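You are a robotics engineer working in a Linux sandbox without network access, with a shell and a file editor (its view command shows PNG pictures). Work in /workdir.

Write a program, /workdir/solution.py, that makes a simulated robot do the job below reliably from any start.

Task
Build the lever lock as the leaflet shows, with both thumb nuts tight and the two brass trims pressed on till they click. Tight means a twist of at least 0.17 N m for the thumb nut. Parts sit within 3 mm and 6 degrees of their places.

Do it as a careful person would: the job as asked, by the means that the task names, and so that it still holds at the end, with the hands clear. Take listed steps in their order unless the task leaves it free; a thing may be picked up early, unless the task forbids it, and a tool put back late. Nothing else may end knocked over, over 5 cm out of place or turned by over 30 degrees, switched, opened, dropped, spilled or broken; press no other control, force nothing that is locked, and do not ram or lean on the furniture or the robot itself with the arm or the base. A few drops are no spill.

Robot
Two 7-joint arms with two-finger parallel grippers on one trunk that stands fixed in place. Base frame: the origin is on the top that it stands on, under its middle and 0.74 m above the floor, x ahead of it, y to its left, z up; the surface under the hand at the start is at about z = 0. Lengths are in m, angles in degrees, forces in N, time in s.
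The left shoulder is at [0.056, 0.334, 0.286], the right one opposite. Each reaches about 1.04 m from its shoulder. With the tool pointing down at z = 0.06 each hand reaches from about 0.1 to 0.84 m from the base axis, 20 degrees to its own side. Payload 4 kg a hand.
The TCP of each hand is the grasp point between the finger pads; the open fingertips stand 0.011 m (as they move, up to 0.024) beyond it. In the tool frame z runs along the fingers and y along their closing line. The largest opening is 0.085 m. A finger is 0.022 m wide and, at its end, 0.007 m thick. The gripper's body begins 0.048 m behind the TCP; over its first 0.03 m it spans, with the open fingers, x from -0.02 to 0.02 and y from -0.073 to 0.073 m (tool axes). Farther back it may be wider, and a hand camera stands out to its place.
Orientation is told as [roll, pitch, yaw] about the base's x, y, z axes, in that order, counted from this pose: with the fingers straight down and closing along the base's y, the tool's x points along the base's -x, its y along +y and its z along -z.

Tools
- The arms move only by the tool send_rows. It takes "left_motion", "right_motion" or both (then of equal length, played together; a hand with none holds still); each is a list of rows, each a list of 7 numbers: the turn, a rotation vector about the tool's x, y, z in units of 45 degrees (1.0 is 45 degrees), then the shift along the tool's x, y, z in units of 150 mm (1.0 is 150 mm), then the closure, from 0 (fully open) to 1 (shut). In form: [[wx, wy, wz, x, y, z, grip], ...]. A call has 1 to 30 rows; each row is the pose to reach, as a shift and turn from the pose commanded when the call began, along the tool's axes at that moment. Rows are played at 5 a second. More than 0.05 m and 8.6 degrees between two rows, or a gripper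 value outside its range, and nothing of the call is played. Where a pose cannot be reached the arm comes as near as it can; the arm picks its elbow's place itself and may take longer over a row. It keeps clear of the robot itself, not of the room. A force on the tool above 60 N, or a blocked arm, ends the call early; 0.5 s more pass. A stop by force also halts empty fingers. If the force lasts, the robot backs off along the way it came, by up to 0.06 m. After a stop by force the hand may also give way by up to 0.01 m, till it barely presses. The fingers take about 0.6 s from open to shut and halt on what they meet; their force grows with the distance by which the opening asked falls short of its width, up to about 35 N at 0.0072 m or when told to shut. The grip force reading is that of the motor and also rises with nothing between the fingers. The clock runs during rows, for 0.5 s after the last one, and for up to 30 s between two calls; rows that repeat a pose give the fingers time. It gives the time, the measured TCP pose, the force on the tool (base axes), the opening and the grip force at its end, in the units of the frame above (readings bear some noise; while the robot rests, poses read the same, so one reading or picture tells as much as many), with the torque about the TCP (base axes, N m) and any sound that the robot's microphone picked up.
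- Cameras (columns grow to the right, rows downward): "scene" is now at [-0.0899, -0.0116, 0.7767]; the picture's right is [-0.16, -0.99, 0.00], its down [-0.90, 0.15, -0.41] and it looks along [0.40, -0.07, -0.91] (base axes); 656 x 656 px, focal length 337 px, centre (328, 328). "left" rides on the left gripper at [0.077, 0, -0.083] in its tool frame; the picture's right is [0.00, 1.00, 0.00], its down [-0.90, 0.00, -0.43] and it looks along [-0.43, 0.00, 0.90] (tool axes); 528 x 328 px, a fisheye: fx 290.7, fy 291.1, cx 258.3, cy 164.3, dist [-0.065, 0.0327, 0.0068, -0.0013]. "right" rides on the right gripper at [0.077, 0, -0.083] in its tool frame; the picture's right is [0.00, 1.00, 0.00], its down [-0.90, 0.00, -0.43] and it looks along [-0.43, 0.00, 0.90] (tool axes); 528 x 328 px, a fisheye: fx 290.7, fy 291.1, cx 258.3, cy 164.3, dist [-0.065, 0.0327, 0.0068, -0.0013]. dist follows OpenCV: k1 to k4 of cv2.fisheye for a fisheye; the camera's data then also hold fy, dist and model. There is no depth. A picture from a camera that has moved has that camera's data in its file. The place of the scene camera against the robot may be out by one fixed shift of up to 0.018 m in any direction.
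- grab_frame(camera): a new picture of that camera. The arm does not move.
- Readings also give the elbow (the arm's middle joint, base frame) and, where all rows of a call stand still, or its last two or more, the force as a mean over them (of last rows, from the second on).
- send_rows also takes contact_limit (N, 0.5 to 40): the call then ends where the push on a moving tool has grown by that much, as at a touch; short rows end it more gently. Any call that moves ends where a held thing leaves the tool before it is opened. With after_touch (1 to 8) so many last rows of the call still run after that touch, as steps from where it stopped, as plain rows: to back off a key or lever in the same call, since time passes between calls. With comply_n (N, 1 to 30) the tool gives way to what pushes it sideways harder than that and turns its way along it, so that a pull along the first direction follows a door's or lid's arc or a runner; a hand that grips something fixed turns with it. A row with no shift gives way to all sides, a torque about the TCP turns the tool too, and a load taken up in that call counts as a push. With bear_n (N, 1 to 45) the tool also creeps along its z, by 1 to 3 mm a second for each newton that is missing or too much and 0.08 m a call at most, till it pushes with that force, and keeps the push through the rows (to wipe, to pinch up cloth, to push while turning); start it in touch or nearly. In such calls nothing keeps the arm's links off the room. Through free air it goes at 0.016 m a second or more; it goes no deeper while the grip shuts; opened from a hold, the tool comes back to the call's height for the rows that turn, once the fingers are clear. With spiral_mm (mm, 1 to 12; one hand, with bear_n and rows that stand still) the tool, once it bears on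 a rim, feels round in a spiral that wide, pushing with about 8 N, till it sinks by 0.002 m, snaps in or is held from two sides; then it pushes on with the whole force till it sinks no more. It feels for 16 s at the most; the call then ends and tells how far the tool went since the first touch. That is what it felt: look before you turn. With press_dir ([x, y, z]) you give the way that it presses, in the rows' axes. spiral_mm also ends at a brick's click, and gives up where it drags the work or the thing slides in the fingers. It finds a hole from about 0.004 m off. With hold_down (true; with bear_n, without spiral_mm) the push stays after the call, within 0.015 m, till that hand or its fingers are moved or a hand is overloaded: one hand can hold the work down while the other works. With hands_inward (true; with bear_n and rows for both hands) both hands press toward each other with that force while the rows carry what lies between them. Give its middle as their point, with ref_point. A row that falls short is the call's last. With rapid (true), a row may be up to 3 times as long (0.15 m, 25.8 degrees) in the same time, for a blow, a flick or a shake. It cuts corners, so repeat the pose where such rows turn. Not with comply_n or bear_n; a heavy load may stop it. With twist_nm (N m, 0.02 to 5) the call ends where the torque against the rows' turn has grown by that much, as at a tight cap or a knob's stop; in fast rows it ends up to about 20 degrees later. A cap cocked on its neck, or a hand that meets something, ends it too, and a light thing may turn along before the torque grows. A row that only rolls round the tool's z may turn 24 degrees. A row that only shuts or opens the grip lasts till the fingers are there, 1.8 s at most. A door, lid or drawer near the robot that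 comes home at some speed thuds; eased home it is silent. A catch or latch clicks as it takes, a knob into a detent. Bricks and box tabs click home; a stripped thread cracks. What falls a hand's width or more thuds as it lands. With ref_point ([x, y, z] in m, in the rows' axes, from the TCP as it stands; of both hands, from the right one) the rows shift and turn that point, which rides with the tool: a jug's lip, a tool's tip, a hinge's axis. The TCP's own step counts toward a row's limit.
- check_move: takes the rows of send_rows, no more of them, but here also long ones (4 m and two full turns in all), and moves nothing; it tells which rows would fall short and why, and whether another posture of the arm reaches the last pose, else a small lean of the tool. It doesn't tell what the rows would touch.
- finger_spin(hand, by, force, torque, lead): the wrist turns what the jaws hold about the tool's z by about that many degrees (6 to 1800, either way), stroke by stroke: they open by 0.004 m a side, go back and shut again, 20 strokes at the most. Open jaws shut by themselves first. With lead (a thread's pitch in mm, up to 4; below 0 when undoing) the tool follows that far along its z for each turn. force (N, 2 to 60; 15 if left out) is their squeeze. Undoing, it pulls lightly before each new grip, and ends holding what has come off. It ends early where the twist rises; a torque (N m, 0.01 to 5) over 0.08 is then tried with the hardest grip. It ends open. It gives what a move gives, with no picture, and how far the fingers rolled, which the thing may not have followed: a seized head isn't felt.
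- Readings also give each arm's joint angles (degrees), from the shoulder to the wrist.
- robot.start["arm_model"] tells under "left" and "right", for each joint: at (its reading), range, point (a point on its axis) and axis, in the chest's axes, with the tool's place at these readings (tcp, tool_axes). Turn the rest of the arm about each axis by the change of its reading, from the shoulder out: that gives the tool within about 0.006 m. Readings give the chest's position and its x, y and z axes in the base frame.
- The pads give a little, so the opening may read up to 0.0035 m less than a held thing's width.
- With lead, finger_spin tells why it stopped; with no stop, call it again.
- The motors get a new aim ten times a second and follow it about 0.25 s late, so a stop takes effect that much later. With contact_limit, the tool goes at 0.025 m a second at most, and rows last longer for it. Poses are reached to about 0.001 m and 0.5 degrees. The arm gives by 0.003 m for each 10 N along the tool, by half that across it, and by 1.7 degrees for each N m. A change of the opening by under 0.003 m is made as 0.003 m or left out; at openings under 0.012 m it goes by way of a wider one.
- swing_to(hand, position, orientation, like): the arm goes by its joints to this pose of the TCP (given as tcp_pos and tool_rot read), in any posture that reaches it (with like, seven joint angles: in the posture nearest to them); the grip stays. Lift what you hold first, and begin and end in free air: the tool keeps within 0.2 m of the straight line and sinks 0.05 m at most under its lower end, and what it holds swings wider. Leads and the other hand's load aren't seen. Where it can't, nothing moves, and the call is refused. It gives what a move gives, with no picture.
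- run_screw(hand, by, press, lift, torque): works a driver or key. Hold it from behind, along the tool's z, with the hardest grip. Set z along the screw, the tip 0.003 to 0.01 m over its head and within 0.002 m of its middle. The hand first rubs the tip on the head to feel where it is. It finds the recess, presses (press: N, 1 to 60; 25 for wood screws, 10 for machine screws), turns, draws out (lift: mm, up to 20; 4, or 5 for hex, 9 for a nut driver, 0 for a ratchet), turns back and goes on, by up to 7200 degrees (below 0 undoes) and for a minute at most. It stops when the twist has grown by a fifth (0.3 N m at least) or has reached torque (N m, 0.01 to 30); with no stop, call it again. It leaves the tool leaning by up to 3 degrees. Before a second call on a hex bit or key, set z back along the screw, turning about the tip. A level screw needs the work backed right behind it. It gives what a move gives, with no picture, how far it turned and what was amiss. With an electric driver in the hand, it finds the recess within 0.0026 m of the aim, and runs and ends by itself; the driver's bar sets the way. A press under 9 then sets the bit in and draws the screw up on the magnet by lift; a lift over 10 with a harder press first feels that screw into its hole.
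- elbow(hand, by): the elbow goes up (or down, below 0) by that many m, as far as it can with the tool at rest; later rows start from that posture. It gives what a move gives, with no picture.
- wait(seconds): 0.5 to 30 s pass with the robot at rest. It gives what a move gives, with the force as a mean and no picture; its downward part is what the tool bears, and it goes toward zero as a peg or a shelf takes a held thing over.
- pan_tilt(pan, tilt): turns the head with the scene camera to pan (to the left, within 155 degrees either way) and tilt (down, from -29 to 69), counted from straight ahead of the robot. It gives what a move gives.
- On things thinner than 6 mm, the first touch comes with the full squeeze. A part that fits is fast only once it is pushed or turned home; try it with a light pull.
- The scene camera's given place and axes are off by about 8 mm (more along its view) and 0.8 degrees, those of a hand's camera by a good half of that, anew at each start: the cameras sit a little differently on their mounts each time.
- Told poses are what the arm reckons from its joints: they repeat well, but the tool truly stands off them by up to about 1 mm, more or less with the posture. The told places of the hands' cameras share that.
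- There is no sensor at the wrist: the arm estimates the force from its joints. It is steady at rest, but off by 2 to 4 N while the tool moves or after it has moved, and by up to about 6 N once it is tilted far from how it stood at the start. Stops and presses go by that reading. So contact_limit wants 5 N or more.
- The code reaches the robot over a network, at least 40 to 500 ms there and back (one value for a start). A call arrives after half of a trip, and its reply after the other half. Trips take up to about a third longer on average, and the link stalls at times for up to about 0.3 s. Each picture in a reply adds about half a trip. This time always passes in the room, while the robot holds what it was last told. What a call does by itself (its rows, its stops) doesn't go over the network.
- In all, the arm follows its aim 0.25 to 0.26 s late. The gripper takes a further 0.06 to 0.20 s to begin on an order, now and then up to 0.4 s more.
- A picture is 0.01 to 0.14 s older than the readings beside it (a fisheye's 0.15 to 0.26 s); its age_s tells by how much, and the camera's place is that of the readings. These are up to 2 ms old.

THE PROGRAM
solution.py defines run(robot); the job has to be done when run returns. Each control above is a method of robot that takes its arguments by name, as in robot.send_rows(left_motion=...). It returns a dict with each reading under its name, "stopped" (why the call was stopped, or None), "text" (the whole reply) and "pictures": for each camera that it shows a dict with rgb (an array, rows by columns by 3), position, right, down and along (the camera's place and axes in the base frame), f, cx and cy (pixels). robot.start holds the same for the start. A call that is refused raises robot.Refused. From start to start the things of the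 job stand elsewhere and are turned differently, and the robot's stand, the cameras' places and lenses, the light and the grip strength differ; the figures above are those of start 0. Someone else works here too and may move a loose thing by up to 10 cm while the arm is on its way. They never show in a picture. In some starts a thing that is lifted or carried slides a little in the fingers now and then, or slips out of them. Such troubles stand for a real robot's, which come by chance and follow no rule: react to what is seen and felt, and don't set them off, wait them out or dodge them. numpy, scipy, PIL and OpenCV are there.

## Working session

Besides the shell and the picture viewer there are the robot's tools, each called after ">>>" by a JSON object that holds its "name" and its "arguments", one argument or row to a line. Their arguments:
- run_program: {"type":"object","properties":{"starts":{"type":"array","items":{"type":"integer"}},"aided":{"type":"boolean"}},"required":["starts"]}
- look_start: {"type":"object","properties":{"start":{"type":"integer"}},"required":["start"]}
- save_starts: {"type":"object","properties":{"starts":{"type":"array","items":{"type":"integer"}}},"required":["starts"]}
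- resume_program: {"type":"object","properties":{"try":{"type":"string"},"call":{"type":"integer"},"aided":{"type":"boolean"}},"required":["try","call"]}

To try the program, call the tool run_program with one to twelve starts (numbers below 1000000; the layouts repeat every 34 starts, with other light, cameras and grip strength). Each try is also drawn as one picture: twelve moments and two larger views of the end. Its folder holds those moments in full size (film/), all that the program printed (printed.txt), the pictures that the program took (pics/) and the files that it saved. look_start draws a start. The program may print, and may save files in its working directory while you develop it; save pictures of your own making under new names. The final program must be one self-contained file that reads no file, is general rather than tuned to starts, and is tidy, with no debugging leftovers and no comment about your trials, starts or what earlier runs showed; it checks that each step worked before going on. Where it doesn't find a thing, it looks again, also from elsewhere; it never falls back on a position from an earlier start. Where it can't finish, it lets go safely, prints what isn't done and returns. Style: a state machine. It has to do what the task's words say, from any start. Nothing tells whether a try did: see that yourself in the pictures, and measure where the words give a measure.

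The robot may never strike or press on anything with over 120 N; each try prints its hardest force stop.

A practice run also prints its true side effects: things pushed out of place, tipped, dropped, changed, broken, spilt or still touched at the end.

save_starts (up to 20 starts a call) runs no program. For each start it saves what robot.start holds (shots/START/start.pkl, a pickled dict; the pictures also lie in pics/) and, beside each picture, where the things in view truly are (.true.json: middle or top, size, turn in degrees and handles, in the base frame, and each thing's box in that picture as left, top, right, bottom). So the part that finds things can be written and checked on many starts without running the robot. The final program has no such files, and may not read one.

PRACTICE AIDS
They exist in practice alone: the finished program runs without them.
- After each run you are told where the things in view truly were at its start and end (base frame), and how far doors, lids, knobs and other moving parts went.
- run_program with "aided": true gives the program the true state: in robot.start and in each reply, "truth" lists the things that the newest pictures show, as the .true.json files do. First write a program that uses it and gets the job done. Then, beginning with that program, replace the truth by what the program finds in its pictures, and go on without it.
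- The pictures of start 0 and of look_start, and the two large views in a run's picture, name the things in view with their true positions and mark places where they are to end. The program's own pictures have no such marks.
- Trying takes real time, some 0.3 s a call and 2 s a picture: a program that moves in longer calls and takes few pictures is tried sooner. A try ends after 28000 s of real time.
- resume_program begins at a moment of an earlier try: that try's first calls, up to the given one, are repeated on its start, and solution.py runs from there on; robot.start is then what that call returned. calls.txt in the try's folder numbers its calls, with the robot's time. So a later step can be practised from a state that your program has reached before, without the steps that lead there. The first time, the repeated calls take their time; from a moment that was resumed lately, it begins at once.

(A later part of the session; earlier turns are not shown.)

```bash
cd /workdir && cat src/25_parts.py src/20_shapes.py
```

```text
# ----------------------------------------------------------------------------------------------
# The kit's parts, each in axes of its own with z up as it sits in the lock
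# ----------------------------------------------------------------------------------------------

UPRIGHT, OVER = [np.eye(4)], [turn(x=180)]
ON_SIDE, ON_END = [turn(x=90), turn(x=-90)], [turn(y=90), turn(y=-90)]

# A point that the pads must cover, how far past it they may reach, their closing direction (None for along z)
# and the part's width there.
Grip = collections.namedtuple("Grip", "point depth yaw width cost", defaults=[0.0])


class Kind:
    """A kind of part.

    `twins` are the turns that leave the part looking the same. `rests` are its attitudes on the bench, the usual
    one first; after a fall it may lie on any of its `sides`, and may then be taken by the `rescue` grips too.
    `drop` is how far over its seat it is let go, where the fingers cannot follow it down; if it meets something
    more than `slack` above that, it has not gone in. It comes down on a slant from `berth` along the case's x,
    to pass what stands close by its seat."""

    def __init__(self, name, colour, shape, grips=(), rescue=(), turns=1, flip=None,
                 rests=UPRIGHT, sides=OVER + ON_SIDE + ON_END, drop=0.0, slack=1.5, berth=0.0):
        self.name, self.colour, self.shape, self.grips, self.rescue = name, colour, shape, grips, rescue
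        self.turns, self.drop, self.slack, self.berth = turns, drop, slack, berth
        self.middle = (shape.points.min(0) + shape.points.max(0)) / 2
        self.radius = float(length(shape.points - self.middle).max())
        self.twins = [turn(z=360 / turns * k) for k in range(turns)]
        if flip:
            self.twins += [self.turned(*flip) @ twin for twin in self.twins]
        self.rests, self.sides = [self.resting(attitude) for attitude in rests], []
        for side in (*rests, *sides):
            if all((old @ twin)[2, :3] @ side[2, :3] < 0.9 for old in self.sides for twin in self.twins):
                self.sides.append(side)

    def turned(self, x=0.0, y=0.0, z=0.0):
        """The turn by this rotation vector round the part's middle."""
        return shift(*self.middle) @ turn(x, y, z) @ shift(*-self.middle)

    def resting(self, attitude):
        """The pose in this attitude with the middle over the origin and the lowest point at z = 0."""
        x, y, _ = apply(attitude, self.middle)
        return shift(-x, -y, -apply(attitude, self.shape.points)[:, 2].min()) @ attitude

    def tilt(self, pose):
        """How far the part in this pose leans from upright."""
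        return min(tilt_of(pose @ twin) for twin in self.twins)


def lever(name, notch, gate):
    outline = np.r_[[(-50.9, 12.9), (-50.9, -12.9), (-25, -12.9), (-19, notch), (-9, notch), (-3.5, -12.9), (0, -12.9)],
                    arc(0, 0, 12, -70, 70), [(0, 12.9)]]
    window = [(-40, -4.3), (-32, -4.3), (-32, gate - 2), (-25, gate - 2), (-25, -4.3), (-17, -4.3),
              (-17, 4.3), (-25, 4.3), (-25, gate + 2), (-32, gate + 2), (-32, 4.3), (-40, 4.3)]
    shape = Shape(prism(outline, 0, LEVER), disc(0, 0, 3.95, 0, LEVER, hole=True), prism(window, 0, LEVER, hole=True))
    edges = (-48, 90, 26, 1), (-36, 90, 26, 0.5), (-26, 90, 26, 0.3), (-1, 90, 26, 1), (-19.5, 0, 63, 2)
    rescue = [*(Grip((x, 0, z), 7, *edge) for x, *edge in edges for z in (0, LEVER)),
              *(Grip((x, y, 2), 8, None, LEVER, 1) for x, y in ((-46, 0), (7, 0), (-30, 8), (-30, -8), (-8, 8), (-8, -6)))]
    return Kind(f"{name} lever", name, shape, [Grip((-36, 0, LEVER), 7, 90, 26)], rescue,
                sides=OVER + ON_SIDE, drop=2.5, slack=1.2)


LEVER = 4.0
ROUND = 24
LEVERS = [lever("red", -11.2, 1.4), lever("blue", -8.1, -2.05), lever("yellow", -10.1, 0.4),
          lever("green", -11.8, 2.25), lever("purple", -8.8, -0.75)]
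SPRING = Kind(
    "spring", "coil", Shape(disc(0, 0, 6.4, -16, 16), pose=shift(z=6.4) @ turn(y=90)),
    [Grip((x, 0, 6.4), 5.6, 90, 12.8, abs(x) / 8) for x in (0, 2, -2, 10, -10)] + [Grip((0, 0, 6.4), 5.4, 0, 32, 3)],
    turns=2, sides=ON_END, drop=3, slack=2.5, berth=-5)
LATCH = Kind(
    "latch bolt", "brass",
    Shape(prism([(-63.4, 9.9), (-51.1, -9.9), (-30.4, -9.9), (-30.4, 9.9)], 0, 17.9),
          block(-30.4, 53.9, -3.9, 3.9, 0, 15.8), block(53.9, 61.9, -17.7, 9.8, 0, 15.8)),
    [Grip((x, 0, 15.8), 13.8, 90, 8, abs(x + 4) / 20) for x in (-6, 8, 22)] + [Grip((-40, 0, 17.9), 15, 90, 19.8, 4)],
    [Grip((x, 0, 8), 7, yaw, width, abs(x + 4) / 20) for x in (-16, -4, 12, 28, 40) for yaw, width in ((90, 8), (None, 15.8))],
    sides=OVER + ON_SIDE, slack=2.6)
SNIB = Kind(
    "snib", "orange",
    Shape(block(-16.8, -2.7, -8.9, 8.9, 0, 20), block(-2.7, 2.7, -5, 5, 0, 20), block(2.7, 11.1, -10.8, 10.8, 0, 20)),
    [Grip((-2.85, 0, 20), 16, 0, 28), Grip((6, 0, 20), 16, 90, 21.6, 3)],
    [Grip((-2.85, 0, 10), 7, 0, 28), Grip((6, 0, 10), 7, 90, 21.6), Grip((-11, 0, 10), 5, 90, 17.8, 1),
     Grip((-2.85, 0, 10), 7, None, 20)], flip=(180, 0, 0), slack=6)
FOLLOWER = Kind(
    "follower", "black",
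    Shape(disc(0, 0, 10.9, 0, 22), block(-4.5, 4.5, -4.5, 4.5, 0, 22, hole=True),
          prism(apply(turn(z=114), np.c_[rectangle(10.3, 31, -3.45, 3.45), np.zeros(4)])[:, :2], 6.4, 16.2)),
    [Grip((0, 0, 22), 16, yaw, 21.8, abs(yaw - 24) / 40) for yaw in (24, 4, 44, -16, 64)],
    [*(Grip((0, 0, 11), 7, yaw, 21.8) for yaw in (24, -16, 64)), Grip((0, 0, 11), 7, None, 22, 1),
     *(Grip((0, 0, z), 4, yaw, 21.8, 1) for z in (1.5, 20.5) for yaw in (92, 114, 136))])
DEAD_BOLT = Kind(
    "dead bolt", "steel",
    Shape(block(-87, -54, -13.9, 13.9, 0, 17.6), block(-54, 12.2, -12, 12, 0, 3.8), disc(0, 0, 3.85, 0, 3.8, hole=True),
          block(-37.9, -33.2, -2.8, 2.8, 3.8, 24.8)),
    [Grip((x, 0, 17.6), 14.6, 90, 28, cost) for x, cost in ((-56, 0), (-70, 1), (-85, 2))]
    + [Grip((-35.5, 0, 24.8), 12, yaw, 5, 4) for yaw in (0, 90)],
    [Grip((x, 0, 9), 7, yaw, width) for x in (-62, -78) for yaw, width in ((90, 28), (None, 17.6))],
    sides=OVER + ON_SIDE, slack=6)
SLEEVE = Kind(
    "sleeve", "white", Shape(*ring(0, 0, 3.5, 7.15, 0, 24.7)),
    [Grip((0, 0, 24.7), 16.7, 90, 14.3), Grip((0, 0, 16), 5, 90, 14.3, 1.5)], [Grip((0, 0, 12.3), 5, None, 24.7, 2)],
    turns=ROUND, flip=(180, 0, 0), rests=UPRIGHT + ON_END[:1], drop=10, slack=4)
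BARREL = Kind(
    "key barrel", "brass",
    Shape(prism(np.r_[arc(0, 0, 8.9, -75.4, 255.4), arc(0, 0, 4, 235.8, -55.8)], 0, 22)),
    [Grip((0, 0, 22), 16, yaw, 17.8, abs(yaw) / 40) for yaw in (0, 20, -20, 40, -40)],
    [*(Grip((0, 0, 14), 6, yaw, 17.8) for yaw in range(0, 180, 20)), Grip((0, 0, 11), 6, None, 22, 2)], flip=(0, 180, 0))
HANDLE = block(-36, 5.2, 5.2, 19, PLATE, 16.5)
COVER = Kind(
    "clear plate", None,
    Shape(block(-79.4, 79.4, -59.4, 59.4, 0, PLATE), block(-76.4, 76.4, -56.4, 56.4, PLATE - 0.01, PLATE, hole=True),
          HANDLE, *ring(*SPINDLE, 17.4, 19.7, PLATE, 4.5),
          prism(arc(-22, -38.1, 14.5, radius_y=19.55), PLATE, 4.5),
          prism(arc(-22, -38.1, 12.55, radius_y=17.6), PLATE, 4.5, hole=True),
          disc(*SPINDLE, 6.85, PLATE - 0.01, PLATE, hole=True),
          *(disc(x, y, 3.46, PLATE - 0.01, PLATE, hole=True) for x, y in STUDS), spacing=2, opaque=Shape(HANDLE)),
    [Grip((-6, 12.1, 16.5), 11.5, 90, 13.8), Grip((-15.4, 12.1, 16.5), 11.5, 0, 41.2, 2)], sides=(), slack=3.5)
NUT = Kind(
    "thumb nut", "brass", Shape(disc(0, 0, 7, 0, 3), disc(0, 0, 11.6, 3, 13), disc(0, 0, 3.2, 0, 13, hole=True)),
    [Grip((0, 0, 13), 10.5, 90, 23.4)], [Grip((0, 0, 8), 6, 90, 23.4), Grip((0, 0, 6.5), 6, None, 13, 1)],
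    turns=ROUND, slack=9)
ROUND_TRIM = Kind(
    "round trim", "brass", Shape(*ring(0, 0, 6.8, 16.4, 0, 7.7)),
    [Grip((0, 0, 7.7), 6.7, 90, 33)], [Grip((0, 0, 3.8), 5, 90, 33), Grip((10, 0, 3.8), 6, None, 7.7, 1)],
    turns=ROUND, sides=ON_SIDE, slack=5.5)
OVAL_TRIM = Kind(
    "oval trim", "brass",
    Shape(prism(arc(0, -4.05, 12, radius_y=17), 0, 7.7), prism(keyhole(4.45, 2.8, 13.9), 0, 7.7, hole=True)),
    [Grip((0, -4.05, 7.7), 6.7, 0, 24), Grip((0, -4.05, 7.7), 6.7, 90, 34, 3)],
    [Grip((0, -4.05, 3.8), 5, yaw, width, 1) for yaw, width in ((0, 24), (90, 34), (None, 7.7))], sides=ON_END, slack=5.5)
KEY = Kind(
    "key", None,
    Shape(prism(arc(0, 59.1, 15.8, radius_y=12.7), -2.4, 2.4), prism(arc(0, 61.7, 8, radius_y=5.7), -2.4, 2.4, hole=True),
          rod(3.4, 0, 46.6), prism([(-3.4, 4.6), (-3.4, 18.6), (-12.3, 18.6), (-12.3, 14.5), (-10.3, 14), (-10.3, 12),
                                    (-13.3, 11.5), (-13.3, 9), (-11.5, 8.5), (-11.5, 4.6)], -1.6, 1.6),
          pose=turn(z=90) @ turn(x=90)),
    [Grip((0, 0, 54), 6, 0, 4.8), *(Grip((x, 0, 59.1), 5, 90, 31.6, 3 + abs(x) / 2) for x in (0, 2.4, -2.4))],
    [Grip((x, 0, z), 5.6, 90, 6.8, (34 - z) / 10) for x in (3.4, -3.4) for z in (31, 34)]
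    + [Grip((x, 0, 11), 3.8, 90, 16.7, 2) for x in (1.6, -1.6)],
    rests=ON_END, sides=(), slack=4)
KNOB_SPINDLE = Shape(block(-3.5, 3.5, -3.5, 3.5, 0, 34.6), spacing=0.6)
KNOB_HEAD = Shape(lathe(0, 0, [(10, 34.6), (10, 37.5), (6.3, 39), (6.3, 46.8), (13.5, 49.8), (17.2, 53.8), (18.1, 58.8),
                               (17, 63.8), (14, 66.8), (9, 68)]))
KNOB = Kind(
    "knob", "white", Shape(*KNOB_SPINDLE.solids, *KNOB_HEAD.solids),
    [Grip((0, 0, 58.8), 8.8, yaw, 36, abs(yaw - 45) / 60) for yaw in range(0, 90, 15)] + [Grip((0, 0, 22), 5, 90, 7, 2)],
    turns=4, rests=[np.eye(4), turn(y=76), turn(y=180)], sides=(), slack=4)

TRIMS = [OVAL_TRIM, ROUND_TRIM]
FELT = [NUT, KEY]
PITCH = 1.0
TIGHT = 0.2
KNOB_PLAY = 13

BOARD = 8.0
LEVER_BOARD = Kind(
    "lever board", None,
    Shape(block(-137, 137, -50, 50, 0, BOARD),
          *(block(x - 28, x + 28, y - 8, y + 8, BOARD, 16) for x, y in ((-94, -28), (0, -28), (94, -28), (-94, 28), (0, 28))),
          *(disc(x, y, 1.8, BOARD, 14) for x in (82, 106) for y in (20, 36)), spacing=4))
KEY_BOARD = Kind(
    "key board", None,
    Shape(block(-30, 91, -83, 28, 0, BOARD), block(-14, 14, -17.5, 14.5, BOARD, 33),
          block(47, 75, -14, 14, BOARD, 33), block(57, 65, -4, 4, BOARD, 33, hole=True),
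          disc(0, -61, 2.8, BOARD, 18), disc(61, -61, 2.8, BOARD, 18), spacing=2.5))
BOARDS = [LEVER_BOARD, KEY_BOARD]
KEY_STAND = shift(0, 1, BOARD)


# ----------------------------------------------------------------------------------------------
# The leaflet: the parts in their order, with their places in the case's axes
# ----------------------------------------------------------------------------------------------

LID = RIM + PLATE
STEPS = [
    (SPRING, planar(50.3, 35, FLOOR)),
    (LATCH, planar(-32, 35, FLOOR)),
    (SNIB, planar(78, -32, FLOOR)),
    (FOLLOWER, planar(*SPINDLE, FLOOR)),
    (DEAD_BOLT, planar(*PIVOT, FLOOR)),
    *((kind, planar(*PIVOT, FLOOR + 3.8 + LEVER * layer)) for layer, kind in enumerate(LEVERS)),
    *((SLEEVE, planar(*stud, FLOOR)) for stud in STUDS),
    (BARREL, planar(*KEYHOLE, FLOOR)),
    (COVER, planar(0, 0, RIM)),
    *((NUT, planar(*stud, LID)) for stud in STUDS),
    (OVAL_TRIM, planar(*KEYHOLE, LID)),
    (ROUND_TRIM, planar(*SPINDLE, LID)),
    (KEY, planar(*KEYHOLE, FLOOR)),
    (KNOB, planar(*SPINDLE, FLOOR + 3)),
]


# ----------------------------------------------------------------------------------------------
# The gripper, in the tool's axes
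# ----------------------------------------------------------------------------------------------

WIDE = 85.2
DOWN = turn(y=180)
CAMERA_MOUNT = shift(77, 0, -83) @ turn(y=-25.5) @ turn(z=90)


def tip_depth(opening):
    """How far the fingertips stand beyond the TCP; they swing on links 57.5 mm long."""
    return np.sqrt(57.5 ** 2 - (opening / 2 - 5.7) ** 2) - 33.3


def finger_poses(tool, opening):
    return [tool @ turn(z=side) @ shift(0, opening / 2, tip_depth(opening)) for side in (0, 180)]


# One finger, from the middle of its pad's end, a little larger than life: what it may hide.
FINGER = Shape(block(-12, 12, -0.8, 8.5, -39, 1), block(-9, 9, 8, 14.5, -42, -4),
               block(-21, 21, -8, 35, -62, -37), spacing=5)


# The same finger and the rest of the hand as they are: what they may touch.
FINGER_BODY = Shape(block(-11, 11, 0, 3.7, -38, 0), block(-11, 11, 3.7, 7.5, -38, 0),
                    block(-7.5, 7.5, 7.5, 13.5, -40, -6), block(-19.5, 19.5, -4, 33, -60, -40), spacing=3)
HAND_BODY = Shape(block(-20, 20, -45, 45, -60, -49), block(-20, 20, -8, 8, -60, -49), disc(0, 0, 38, -133, -70),
                  block(30, 99, -14, 14, -115, -83), block(-56, -30, -17, 17, -121, -83),
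                  block(30, 84, -46, 46, -175, -132), spacing=8)


@functools.cache
def hand_points(*openings):
    """Points on the hand, with its fingers at each of these openings."""
    fingers = [apply(pose, FINGER_BODY.points) for opening in openings for pose in finger_poses(np.eye(4), opening)]
    return np.concatenate([HAND_BODY.points, *fingers])


@functools.cache
def hand_corners(opening):
    """The forward corners of the blocks of hand and fingers."""
    finger, body = (np.concatenate([rings[1] for rings, _ in shape.solids if len(rings[1]) == 4])
                    for shape in (FINGER_BODY, HAND_BODY))
    return np.concatenate([body, *(apply(pose, finger) for pose in finger_poses(np.eye(4), opening))])


def open_pads():
    """The rubber and metal layers of both pads with the gripper wide open."""
    half = np.array([(9.45, -28.15), (11, -26.6), (11, 7.6), (7.8, 10.8)])
    outline = np.r_[half, half[::-1] * (-1, 1)]
    layers = [(42.8, 44.45), (44.45, 49.4), (-44.45, -42.8), (-49.4, -44.45)]
    return Shape(*(prism(outline, *layer) for layer in layers), spacing=0.8, pose=turn(x=90))


PADS = open_pads()
PAD_ROOTS = Shape(block(-13, 8, -55, 55, -36, -26), spacing=5)


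# ----------------------------------------------------------------------------------------------
# The lock's case. Its axes: x along the long side, y from the keyhole's wall toward the latch.
# ----------------------------------------------------------------------------------------------

FLOOR, RIM, STUD_TOP, PLATE = 22.5, 46.8, 60.3, 3.9
PIVOT, SPINDLE, KEYHOLE = (-8, -8), (28, -8), (-22, -34)
STUDS = (-56, -40), (60, 12)


def pin(x, y, radius, top):
    return lathe(x, y, [(radius, FLOOR), (radius, top - 1.5), (radius - 1, top)])


def ring(x, y, inner, outer, z0, z1):
    return disc(x, y, outer, z0, z1), disc(x, y, inner, z0, z1, hole=True)


def keyhole(radius, slot, reach):
    start = np.degrees(np.arcsin(slot / radius))
    return np.r_[arc(0, 0, radius, start - 90, 270 - start), [(-slot, -reach), (slot, -reach)]]


CASE = Shape(
    prism(rounded(-86, 86, -74, 74, 3), 0.6, 17.8),
    block(-80, 80, -60, 60, 17.8, FLOOR),
    prism([(-80, -60), (80, -60), (80, -38.1), (76.15, -38.1), (76.15, -56.15), (-76.15, -56.15),
           (-76.15, -22.9), (-80, -22.9)], FLOOR, RIM),
    prism([(80, -26), (80, 60), (-80, 60), (-80, 46), (-76.15, 46), (-76.15, 56.15), (76.15, 56.15),
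           (76.15, -26)], FLOOR, RIM),
    block(-80, -76.15, 7, 24.1, FLOOR, RIM),
    *ring(*SPINDLE, 11.4, 14.5, FLOOR, 25.5), *ring(*KEYHOLE, 9.35, 12.3, FLOOR, 25.1),
    block(-23.45, -20.55, -43.3, -39.05, FLOOR, 25.1),
    pin(*PIVOT, 3.45, 47), pin(14.35, 6.8, 2, 34), pin(26.05, 12, 2, 34),
    *(pin(x, y, 3.05, STUD_TOP) for x, y in STUDS),
    block(-35.8, -26.2, 39.8, 45, FLOOR, 30.5), block(-35.8, -26.2, 25.2, 30.3, FLOOR, 30.5),
    block(15.2, 21.3, 39.9, 45.8, FLOOR, 30.6), block(30.7, 33.4, 29.2, 40.8, FLOOR, 25.7),
    block(66.8, 76.15, 27.2, 42.8, FLOOR, 35.4),
    *(block(x - 2.2, x + 2.2, y - 1.3, y + 1.3, FLOOR, 28) for x in (37.5, 62.6) for y in (26.7, 43.5)),
    *(disc(x, y, 3.35, 17.8, 19.3) for x in (-76.45, 76.45) for y in (-67.2, 67.2)),
    disc(30, -44.1, 3.35, FLOOR, 23.7), disc(-66.2, 15.9, 3.35, FLOOR, 23.7),
    spacing=1.5)
CASE_OUTLINE = Shape(block(-86, 86, -74, 74, 0, 17.8), block(-80, 80, -60, 60, 17.8, RIM),
                     block(-76, 76, -56, 56, FLOOR, RIM, hole=True), spacing=5)
```

```bash
cd /workdir && cat src/40_finding.py
```

```text
# ----------------------------------------------------------------------------------------------
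# Finding things in pictures
# ----------------------------------------------------------------------------------------------

def case_guesses(picture):
    """Poses at which the picture may show the case, the likeliest first."""
    tiles = np.array(list(itertools.product(range(-100, 900, 130), range(-900, 950, 130), [0])), float)
    tiles = tiles[picture.inside(picture.project(tiles), 10)]
    found = [match(picture, CASE_OUTLINE, [planar(*tile, yaw) for yaw in range(0, 180, 6)], 75)[0] for tile in tiles]
    guesses = []
    for _, pose in sorted(found, key=lambda item: -item[0])[:5]:
        for flip in (0, 180):
            near = match(picture, CASE, [pose @ turn(z=flip + yaw) for yaw in (-3, 0, 3)], 12)[0][1]
            near = fit([picture], CASE, near, [10, 10, 3, 0, 0, 10])
            guesses.append((agreement(picture, CASE, near) + 0.15 * paper_behind(picture, near), near))
    return sorted(guesses, key=lambda item: -item[0])


def paper_behind(picture, case):
    """How bright the picture is where the leaflet stands behind a case in this pose, from 0 to 1."""
    x, z = np.meshgrid(np.linspace(-180, 180, 19), np.linspace(10, 150, 8))
    pixels = picture.project(apply(case, np.dstack([x, LEAFLET_FOOT + z * np.tan(LEAFLET_SLOPE), z])))
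    return float(np.median(picture.sample(pixels).min(2))) / 255


def locate(picture, shape, poses, radius, tint=None, others=(), step=10.0, tries=3):
    """The likeliest few poses of a thing that lies within `radius` of one of these, which are `step` degrees apart."""
    found = []
    for score, pose in match(picture, shape, poses, radius, tint)[:tries]:
        if score < 0.45 and len(poses) > 1 and tint is not None:
            break
        middle = apply(pose, shape.points.mean(0))
        about = [planar(*middle, yaw) @ shift(*-middle) @ pose for yaw in np.array([-0.4, -0.2, 0, 0.2, 0.4]) * step]
        pose = match(picture, shape, about, 6, tint)[0][1] if step else pose
        found.append(fit([picture], shape, pose, [2, 2, 0, 0, 0, 3], shift(*middle), others))
    return found


def large_things(picture, shape):
    """Poses at which a large flat thing may lie anywhere in the picture."""
    rough = match(picture.levelled(2.5), shape, [planar(*picture.eye[:2], 0, yaw) for yaw in range(0, 360, 5)], 330)
    return [locate(picture, shape, [pose @ turn(z=flip) for flip in (0, 180)], 20, step=8, tries=1)[0] for _, pose in rough[:2]]


def patches(picture, colour, taken=0):
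    """Points on the bench where the picture shows patches of this colour outside the `taken` pixels, the clearest first."""
    thinnest = np.ones([int({"coil": 3, "steel": 7}.get(colour, 4) / picture.grain) + 1] * 2)
    smooth = cv2.GaussianBlur(cv2.morphologyEx(picture.tint(colour) * (1 - taken), cv2.MORPH_OPEN, thinnest), (0, 0), 3 / picture.grain)
    rows, columns = np.nonzero((smooth == cv2.dilate(smooth, np.ones((5, 5)))) & (smooth > 0.25))
    order = np.argsort(-smooth[rows, columns])
    points = picture.on_plane(np.c_[columns, rows][order].astype(float), 12)
    return spaced(points[length(points - picture.eye) < 480], 18)


def lying_keys(picture, heights):
    """Points at which the picture may show the key lying flat at one of these heights, the likeliest first."""
    poses = [planar(*picture.eye[:2], z, yaw) @ rest for z in heights for rest in KEY.rests for yaw in range(0, 360, 8)]
    return spaced([apply(pose, KEY.middle) for _, pose in match(picture.levelled(1.5), KEY.shape, poses, 200)], 25)


def meet(pictures, kind, pose, radius):
    """Slides the part over each picture and puts it where the lines of sight meet; gives a score and that pose."""
    middle, scores, points = apply(pose, kind.shape.points.mean(0)), [], []
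    for picture in pictures:
        score, moved = (match(picture, kind.shape, [pose], radius, picture.tint(kind.colour)) or [(0, pose)])[0]
        scores.append(score)
        points.append(middle + (moved - pose)[:3, 3])
    rays = unit(np.array(points) - [picture.eye for picture in pictures])
    across = 1.002 * np.eye(3) - rays[:, None] * rays[..., None]
    point = np.linalg.solve(across.sum(0), np.einsum("nij,nj->i", across, points))
    miss = length(np.einsum("nij,nj->ni", across, point - points)).max()
    return np.mean(scores) - 0.04 * max(0, miss - 1), shift(*(point - middle)) @ pose


def attitudes(pictures, kind, point, radius, count):
    """The likeliest poses of a part that lies anyhow near the point: each on one of its sides, and tilted to fit best."""
    sides = [planar(*point, yaw) @ side @ shift(*-kind.middle) for side in kind.sides
             for yaw in np.arange(0, 360 / (kind.turns if abs(side[2, 2]) > 0.9 else 1), np.clip(400 / kind.radius, 8, 20))]
    begun = []
    for _, pose in sorted((meet(pictures, kind, pose, radius) for pose in sides), key=lambda item: -item[0]):
        if len(begun) < count and all(apart(pose @ twin, old)[1] > 35 for old in begun for twin in kind.twins):
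            begun.append(pose)
            best = meet(pictures, kind, pose, 5)
            for angle, axis in itertools.product((22, 14, 8), np.eye(3)):
                tilted = (best[1] @ kind.turned(*axis * way) for way in (angle, -angle))
                best = max(best, *(meet(pictures, kind, pose, 4) for pose in tilted), key=lambda item: item[0])
            yield pose, best[1]


def settled(kind, pose, relief):
    """The pose near this one in which the part lies lowest on the relief."""
    middle = apply(pose, kind.middle)
    tilts = Rotation.from_rotvec(grid(np.arange(-12, 13), np.arange(-12, 13), 0), degrees=True)
    points = (apply(pose, kind.shape.points[::2]) - middle) @ tilts.as_matrix().transpose(0, 2, 1)
    sinks = relief.headroom(points * (0.93, 0.93, 1) + middle)
    best = np.argmax(sinks - 0.3 * tilts.magnitude())
    return shift(*middle - sinks[best] * UP) @ turn(*tilts[best].as_rotvec(degrees=True)) @ shift(*-middle) @ pose


def likeness(picture, kind, pose, others=()):
    """How well the picture bears out a part in this pose, by its edges and its colour: 0 to 1."""
    shown = picture.shows(apply(pose, kind.shape.points[::4]), others).mean()
    edges = agreement(picture, kind.shape, pose, others)
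    if kind in BOARDS:
        top = np.dstack(np.meshgrid(*np.linspace(kind.shape.low, kind.shape.high, 12)[1:-1, :2].T, BOARD))
        red, _, blue = np.moveaxis(picture.sample(picture.project(apply(pose, top))), 2, 0)
        edges *= np.interp(np.mean(red > 1.25 * blue), (0.2, 0.5), (0.5, 1.05))
    if shown < 0.3 or kind.colour is None:
        return (1.5 if kind is KEY else 1.3) * edges * min(1.0, 0.2 + shown)
    body, tint = picture.silhouette(kind.shape, pose), picture.tint(kind.colour)
    rim = int(2 * picture.focal[0] / length(pose[:3, 3] - picture.eye)) + 1
    around = cv2.dilate(body, None, iterations=2 * rim) > cv2.dilate(body, None, iterations=rim // 2)
    colour = tint[body > 0].mean() - (0.5 if kind is FOLLOWER else 1) * tint[around].mean()
    return float(colour if kind is SPRING else (edges + colour) / 2) * min(1.0, 0.2 + shown)


def mottling(picture, pose):
    """How unevenly the top of a nut in this pose is lit; 0 if that face is not in sight."""
    points = np.concatenate([np.c_[arc(0, 0, radius), np.full(36, 13)] for radius in np.linspace(5, 9.2, 7)])
    points = points[picture.shows(apply(pose, points), [(NUT.shape, pose)])]
    if len(points) < 100:
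        return 0.0
    light = np.log(picture.sample(picture.project(apply(pose, points))).mean(1) + 20)
    x, y, _ = points.T
    terms = np.c_[np.ones(len(x)), x, y, x * x - y * y, x * y]
    return np.std(light - terms @ np.linalg.lstsq(terms, light, rcond=None)[0])


def evidence(pictures, kind, pose, others):
    """How well the pictures bear out a part in this pose. Either way up a nut has much the same outline, but its top is plain."""
    worth = np.mean([likeness(picture, kind, pose, others) for picture in pictures])
    if kind is NUT and len(pictures) > 1 and tilt_of(pose) < 45:
        worth -= np.interp(max(mottling(picture, pose) for picture in pictures), (0.012, 0.035), (0, 0.25))
    return worth


def either_side_up(pictures, kind, pose, others):
    """Of a lever in this pose and the same turned over, the pose whose notch and gate the pictures bear out."""
    over = kind.turned(x=180)
    marked = cdist(kind.shape.points, apply(over, kind.shape.points)).min(1) > 0.75
    poses = pose, fit(pictures, kind.shape, pose @ over, [1, 1, 0.3, 1, 1, 2], shift(*apply(pose, kind.middle)), others)
    return max(poses, key=lambda pose: sum(agreement(picture, kind.shape, pose, others, marked) for picture in pictures))


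def see_case(picture, guess, radius, others=(), shape=CASE):
    """The case's pose in the picture, sought within `radius` of the guess, and how well it fits."""
    if radius:
        yaws = np.arange(-(radius // 6), radius // 6 + 1) * 2
        guess = match(picture, CASE, [guess @ turn(z=yaw) for yaw in yaws], radius)[0][1]
    for spread in ([5, 5, 3, 0.5, 0.5, 3], [2, 2, 1, 0.3, 0.3, 1]):
        guess = fit([picture], shape, guess, spread, others=others)
    return guess, agreement(picture, shape, guess, others)


def see_spindle(pictures, held):
    """How far the held knob is turned from this pose, by the tip of its square spindle in these pictures.

    The spindle mirrors its surroundings: its faces, the edge between them and the ground have other colours in each."""
    first, pose = pictures[0], pictures[0].tool @ held
    if not first.shows(apply(pose, [(0, 0, 0), (0, 0, 3)]), [(KNOB_HEAD, pose)]).all():
        return 0.0
    near, head = (cv2.dilate(first.silhouette(shape, pose), None, iterations=margin)
                  for shape, margin in ((KNOB_SPINDLE, 3), (KNOB_HEAD, 2)))
    pixels, axis = np.argwhere(near > head)[:, ::-1], 10 * pose[:3, 2]
    light = np.hstack([(picture.image[near > head] / picture.image[near > head].mean()) ** 1.6 for picture in pictures])

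    def misfit(values):
        yaw, across, down, swell, sharpness = values
        tip = apply(pose @ turn(z=yaw), KNOB_SPINDLE.solids[0][0][0])
        tip = np.roll(tip, 1 - np.argmin(length(tip - first.eye)), 0)[:3]
        corners = first.project(np.r_[tip[:1] + axis, tip, tip[:0:-1] + axis]) + (across, down)
        normals = unit(corners[1:] - corners[[0, 1, 2, 3, 2]])[:, ::-1] * (-1, 1)
        beyond = np.tanh(np.exp(sharpness) * (pixels @ normals.T - np.sum(corners[1:] * normals, 1) - swell * (np.arange(5) < 4)))
        body = np.prod((1 - beyond[:, :4]) / 2, 1, keepdims=True)
        terms = np.c_[(1 - body) * np.c_[np.ones(len(pixels)), pixels - corners[2]], body * beyond[:, 4:] ** np.arange(3)]
        return np.r_[(light - terms @ np.linalg.lstsq(terms, light, rcond=None)[0]).ravel(), 0.15 * values[3:]]

    fits = (least_squares(misfit, [yaw, 0, 0, 0, 0], x_scale=[5, 1, 1, 1, 1], loss="soft_l1", f_scale=0.04, max_nfev=25)
            for yaw in (-30, -8, 8, 30))
    return wrap(min(fits, key=lambda result: result.cost).x[0], 90)


def see_held(picture, kind, held, trust):
    """The pose, in the tool's axes, of a part that was last known to be held in the given one.

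    A pose to which it may have slid must fit better by `trust`. The key shows too little of itself to tell."""
    grip, before = picture.tool @ shift(z=tip_depth(picture.opening) - 5), picture.tool @ held
    guesses = [before] if kind is KEY else [before, *slides(picture, kind.shape, before, grip)]
    fits = [fit([picture], kind.shape, guess, [1, 0.4, 0.7, 0.5, 1, 2], grip) for guess in guesses]
    worths = [likeness(picture, kind, pose) + trust * (rank == 0) for rank, pose in enumerate(fits)]
    note("held", np.array(worths))
    pose = fits[np.argmax(worths)]
    if kind is KNOB:
        pose = pose @ turn(z=yaw_of(inverse(pose) @ before))
    return inverse(picture.tool) @ pose


class Part:
    """A part as it was last seen, from where, and how sure that sighting is.

    One that has `strayed` need not rest in its usual way; `views` are the close pictures taken of it where it lies."""

    def __init__(self, kind, pose, worth=1.0, eye=None, strayed=False):
        self.kind, self.pose, self.worth, self.strayed, self.views = kind, pose, worth, strayed, []
        self.eye = self.middle + 200 * UP if eye is None else eye

    @property
    def distance(self):
        return length(self.eye - self.middle)

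    def seated(self, height):
        """The pose on the same line of sight in which the part rests at this height."""
        ray = self.eye - self.middle
        return shift(*ray * (height - apply(self.pose, self.kind.shape.points)[:, 2].min()) / ray[2]) @ self.pose

    @property
    def middle(self):
        return apply(self.pose, self.kind.middle)

    @property
    def points(self):
        return apply(self.pose, self.kind.shape.points[::3])

    def covers(self, picture, point):
        """Whether the picture shows this part where it would show the point."""
        return Delaunay(picture.project(self.points)).find_simplex(picture.project(point)) >= 0

    def overlaps(self, other):
        gap = length(self.middle - other.middle)
        if self.strayed or other.strayed:
            return self.kind is other.kind and gap < self.kind.radius
        if gap > self.kind.radius + other.kind.radius or (self.kind in BOARDS) != (other.kind in BOARDS):
            return False
        return any(np.mean(Delaunay(a.points[:, :2]).find_simplex(b.points[:, :2]) >= 0) > 0.2
                   for a, b in ((self, other), (other, self)))


class Bench:
    """What is known of the bench: the case with the parts fitted so far, the boards and the loose parts."""

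    SURE, DOUBTFUL = 0.55, 0.3

    def __init__(self, case, room):
        self.case, self.room = case, room
        self.fitted, self.loose, self.refuted, self.strayed = [], [], [], None

    @property
    def wanted(self):
        return BOARDS + [kind for kind, _ in STEPS[len(self.fitted):]]

    def of_kind(self, *kinds):
        return [part for part in self.loose if part.kind in kinds]

    def missing(self):
        """The kinds of which not all parts have been seen for sure."""
        sure = [part.kind for part in self.loose if part.worth > self.SURE]
        return [kind for kind in dict.fromkeys(self.wanted) if sure.count(kind) < self.wanted.count(kind)]

    def lock(self):
        """The case and the fitted parts, as shapes with their poses."""
        return [(CASE, self.case), *((kind.shape, pose) for kind, pose in self.fitted_in_place())]

    def fitted_in_place(self):
        return [(kind, self.case @ place) for kind, place in self.fitted]

    def assembly(self):
        return Assembly([(CASE, np.eye(4)), *((kind.shape, place) for kind, place in self.fitted)])

    def spots(self):
        """A grid of points over the part of the bench where parts may lie."""
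        spots = apply(self.case, grid(range(-480, 401, 30), range(-330, 391, 30), 8))
        return spots[(self.room.workplace(spots) > 10) & (self.room.robot(spots) > 10)]

    def things(self, without=None):
        """The lock and the loose parts, as shapes with their poses."""
        return self.lock() + [(part.kind.shape, part.pose) for part in self.loose if part is not without]

    def ours(self, points):
        """Which points lie on this kit's share of the bench."""
        x, y, _ = np.moveaxis(apply(self.room.back, points), -1, 0)
        return (x > -500) & (x < 410) & (y > -365) & (self.room.workplace(points) > -5) & (self.room.robot(points) > 0)

    def in_case(self, points):
        return np.all(np.abs(apply(inverse(self.case), points)[..., :2]) < (85, 73), -1)

    def support(self, kind, eye, point):
        """The heights at which a part seen from the eye in line with the point may rest, the likeliest first."""
        for board in self.of_kind(*BOARDS):
            top, shape = 2 * BOARD if board.kind is LEVER_BOARD and kind in LEVERS else BOARD, board.kind.shape
            share = (top + kind.middle[2] - point[2]) / (eye[2] - point[2])
            local = apply(inverse(board.pose), point + (eye - point) * share)
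            inside = min(*(local - shape.low)[:2], *(shape.high - local)[:2])
            if inside > -4:
                return [top] if inside > 4 else [top, 0]
        return [0]

    def share_shown(self, picture, part):
        points = part.points[::5]
        tall = [(other.kind.shape, other.pose) for other in self.of_kind(KEY, KNOB) if other is not part]
        return np.mean(picture.shows(points, [(CASE, self.case), *tall]) & self.room.in_sight(picture.eye, points, picture.balls))

    def rate(self, picture, kind, pose):
        part = Part(kind, pose, 0.0, picture.eye)
        if self.ours(part.points).mean() > 0.6 and self.in_case(part.points).mean() < 0.3:
            clear = self.room.in_sight(picture.eye, part.points[::5], picture.balls).mean()
            part.worth = likeness(picture, kind, pose, [(CASE, self.case)]) * (1 + clear) / 2
        return part

    def track(self, picture, part):
        """The part as the picture shows it, if it has hardly moved."""
        kind = part.kind
        if kind is KEY and tilt_of(part.pose) < 20 and self.of_kind(KEY_BOARD):
            pose = self.of_kind(KEY_BOARD)[0].pose @ KEY_STAND
            return self.rate(picture, KEY, fit([picture], KEY.shape, pose, [0.5, 0.5, 0, 0, 0, 1]))
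        pose = locate(picture, kind.shape, [part.pose], 6, picture.tint(kind.colour), [(CASE, self.case)], step=8 if kind.radius > 30 else 20)[0]
        return self.rate(picture, kind, pose)

    def recognise(self, picture, kind, point):
        """The part of this kind that best explains the patch at the point."""
        found = [Part(kind, np.eye(4), 0.0)]
        for height, (rank, rest) in itertools.product(self.support(kind, picture.eye, point), enumerate(kind.rests)):
            turns = kind.turns if abs(rest[2, 2]) > 0.99 else 1
            yaws = np.arange(0, 360 / turns, 15 if kind.radius < 25 else 10) if turns < ROUND else [0]
            middle = picture.on_plane(picture.project(point), height + apply(rest, kind.middle)[2])
            poses = [planar(*middle[:2], height, yaw) @ rest for yaw in yaws]
            for pose in locate(picture, kind.shape, poses, kind.radius, picture.tint(kind.colour), [(CASE, self.case)],
                               step=12 * (turns < ROUND), tries=2):
                found.append(self.rate(picture, kind, pose))
                found[-1].worth -= 0.05 * (rank > 0)
        return max(found, key=lambda part: part.worth)

    def measure(self, picture, part):
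        """The part as this close picture shows it, together with the earlier ones if it has not moved since."""
        now = self.track(picture, part)
        if part.kind.colour:
            anew = self.recognise(picture, part.kind, part.middle)
            now = anew if anew.worth > now.worth + 0.02 else now
        now.views = [picture, *(part.views if length(now.middle - part.middle) < 6 else [])]
        if len(now.views) > 1:
            now.pose = fit(now.views, part.kind.shape, now.pose, [2, 2, 0, 0, 0, 3], shift(*now.middle), [(CASE, self.case)])
        return now

    def confirm(self, picture, part):
        """The part, whose pose is well known, as this picture shows it."""
        pose = fit([picture], part.kind.shape, part.pose, [1.5, 1.5, 0, 0, 0, 2], shift(*part.middle), self.lock())
        return Part(part.kind, pose, likeness(picture, part.kind, pose, self.lock()))

    def work_out(self, pictures, kind, point, radius, count=6, without=None):
        """The part that best explains what the pictures show near the point, if it may lie anyhow and on anything."""
        things = self.lock() + [(part.kind.shape, part.pose) for part in self.loose
                                if part.worth > self.SURE and not part.strayed and part is not without]
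        relief, found = Relief(point, things), []

        def weigh(pose, at_rest):
            for spread in [[2, 2, 0.3, 0, 0, 4]] if at_rest else [[3, 3, 3, 6, 6, 6]] * 2:
                pose = fit(pictures, kind.shape, pose, spread, shift(*apply(pose, kind.middle)), things)
            if kind is SPRING:
                pose = pose @ kind.turned(x=-np.degrees(np.arctan2(pose[2, 1], pose[2, 2])))
            part = Part(kind, pose, 0.06 * at_rest - 0.04 * (kind.tilt(pose) > 140), pictures[-1].eye, strayed=True)
            sunk, gap = np.mean(relief.headroom(part.points[:, None]) < -2), relief.headroom(part.points, 1.5)
            part.worth += evidence(pictures, kind, pose, things)
            part.worth -= 0.8 * sunk + np.clip(0.015 * (gap - 2), 0, 0.25) + np.mean(~self.ours(part.points))
            found.append(part)

        def weigh_both(plain, tilted):
            weigh(tilted, False)
            for pose in (plain, found[-1].pose):
                weigh(meet(pictures[:1], kind, settled(kind, pose, relief), 6)[1], True)

        for poses in attitudes(pictures, kind, point, radius, count):
            weigh_both(*poses)
        if kind is KEY:
            weigh_both(*[max(found, key=lambda part: part.worth).pose @ turn(z=180)] * 2)
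        return max(found, key=lambda part: part.worth)

    def identify(self, pictures, part):
        """The part as these close pictures show it: as it was thought to lie, or anyhow near there or at a lead.

        The key stands only in a hole, and then shows so little that it is taken to be there until the fingers miss it."""
        kind, pose, lock = part.kind, part.pose, self.lock()
        if kind is KEY and tilt_of(pose) < 45:
            for hole in self.case @ dict(STEPS)[KEY], *(board.pose @ KEY_STAND for board in self.of_kind(KEY_BOARD)):
                if length((hole - pose)[:2, 3]) < 12 and not self.refutals(standing := Part(KEY, hole, strayed=True)):
                    return standing
            pose = level(pose, pose[2, 3]) @ KEY.rests[0]
        pose = fit(pictures, kind.shape, pose, [2, 2, 0, 0, 0, 4], shift(*apply(pose, kind.middle)), lock)
        found = [Part(kind, pose, evidence(pictures, kind, pose, lock), pictures[-1].eye, strayed=True)]
        for point in spaced([part.middle, *itertools.islice(self.leads(pictures[0], kind), 4)], 25):
            found.append(self.work_out(pictures, kind, point, 22, without=part))
            if max(sighting.worth for sighting in found) > (0.8 if kind is KEY else 0.65):
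                break
        note("identify", np.array([sighting.worth for sighting in found]))
        best = max(found, key=lambda sighting: sighting.worth - 0.15 * self.refutals(sighting))
        if kind in LEVERS:
            best.pose = either_side_up(pictures, kind, best.pose, lock)
        return best

    def sits(self, pictures, kind, place):
        """The pose, in the case's axes, in which the pictures show the part in its place; None if they do not."""
        others, found = self.lock(), []
        for picture in pictures:
            case, _ = see_case(picture, self.case, 0, [(kind.shape, self.case @ place)], self.assembly())
            pose = fit([picture], kind.shape, case @ place, [1.5, 1.5, 0.5, 0.5, 0.5, 3], others=others)
            worth = agreement(picture, kind.shape, pose, others) + likeness(picture, kind, pose, others)
            note("sits", worth, (inverse(case @ place) @ pose)[:3, 3], rotation_vector(inverse(case @ place) @ pose))
            show(picture, [(self.assembly(), case), (kind.shape, pose)])
            found.append((worth, level(inverse(case) @ pose, place[2, 3])))
        worth, pose = max(found, key=lambda item: item[0])
        least = 1.15 if kind in (*LEVERS, *TRIMS, COVER) else 0.75
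        return pose if worth > least and np.all(apart(pose, place) < (2.6, 5)) else None

    def leads(self, picture, kind):
        """Points at which the picture may show a part of this kind that has strayed, the likeliest first."""
        if kind is COVER:
            points = [apply(pose, kind.middle) for pose in large_things(picture, kind.shape)]
        elif kind is KEY:
            points = lying_keys(picture, (2, LID + 3))[:6]
        else:
            known = self.fitted_in_place() + [(part.kind, part.pose) for part in self.loose if part.worth > self.SURE]
            alike = {"brass": "yellow", "yellow": "brass"}.get(kind.colour), kind.colour
            masks = [picture.silhouette(other.shape, pose) for other, pose in known if other.colour and other.colour in alike]
            taken = cv2.dilate(np.max([0 * picture.rgb[..., 0], *masks], 0), None, iterations=3)
            points = patches(picture, kind.colour, taken)
        for point in points:
            ray = picture.on_plane(picture.project(point), np.arange(80.0, 5, -2)[:, None])
            point = ray[np.argmax(np.r_[Relief(point, self.things()).headroom(ray[:-1, None]) < 6, True])]
            if self.ours(point) and self.room.in_sight(picture.eye, point[None], picture.balls) and picture.shows(point[None]):
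                yield point

    def search(self, picture, kinds):
        """Adds the parts of these kinds that the picture shows in places not yet accounted for."""
        for kind in kinds:
            if kind is KEY and self.of_kind(KEY_BOARD):
                self.add([self.track(picture, Part(KEY, KEY_STAND))])
            if kind is self.strayed:
                self.add([self.work_out([picture], kind, point, min(kind.radius, 40), 3)
                          for point in itertools.islice(self.leads(picture, kind), 5)])
            if kind.colour is None and kind is not KEY:
                self.add([self.rate(picture, kind, pose) for pose in large_things(picture, kind.shape)])
        for colour in COLOURS:
            if any(kind.colour == colour for kind in kinds):
                alike = [kind for kind in dict.fromkeys(self.wanted) if kind.colour == colour]
                points = patches(picture, colour)
                points = points[self.ours(points) & ~self.in_case(points) & picture.shows(points, [(CASE, self.case)])]
                for point in points[self.room.in_sight(picture.eye, points, picture.balls)][:12]:
                    sure = [part for part in self.loose if part.worth > self.SURE and part.kind not in BOARDS]
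                    if not any(part.covers(picture, point) for part in sure):
                        self.add([self.recognise(picture, kind, point) for kind in alike])

    def add(self, sightings):
        """Keeps the surest sightings that do not overlap, as many of each kind as are wanted."""
        for part in sightings:
            part.strayed = part.kind is self.strayed
        sightings, self.loose = self.loose + sightings, []
        for part in sorted(sightings, key=lambda part: -part.worth):
            room = self.wanted.count(part.kind) > len(self.of_kind(part.kind))
            if room and part.worth > self.DOUBTFUL + 0.25 * self.refutals(part) and not any(map(part.overlaps, self.loose)):
                self.loose.append(part)

    def refutals(self, part):
        """How often a sighting like this one has proved false."""
        return sum((old.kind, old.strayed) == (part.kind, part.strayed) and length(old.middle - part.middle) < 15
                   for old in self.refuted)

    def replace(self, part, *parts):
        self.loose = [*parts, *(other for other in self.loose if other is not part)]

    def refute(self, part):
        """Forgets a part that is not where it was thought to be."""
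        self.replace(part)
        self.refuted.append(part)

    def observe(self, picture, known=None):
        """Checks the known parts that the picture shows, but for the `known` one, and looks for the missing ones."""
        for part in sorted(self.loose, key=lambda part: part.kind not in BOARDS):
            distance = length(part.middle - picture.eye)
            steady = part is known or part.strayed
            if not steady and distance < max(part.distance, 260) and self.share_shown(picture, part) > 0.85:
                now = self.track(picture, part)
                if now.worth > min(part.worth, self.SURE) and now.distance < part.distance + 40:
                    part.pose, part.worth, part.eye = now.pose, now.worth, now.eye
                elif now.worth < self.DOUBTFUL + 0.1:
                    part.worth = min(part.worth, self.DOUBTFUL + 0.01)
        sought = []
        while kinds := [kind for kind in self.missing() if kind not in sought]:
            self.search(picture, kinds)
            sought += kinds
        for part in self.loose:
            heights = self.support(part.kind, part.eye, part.middle)
            steady = part is known or part.strayed or part.kind in BOARDS
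            if not steady and all(length(part.seated(z) - part.pose).max() > 1 for z in heights):
                part.pose = part.seated(heights[0])
```

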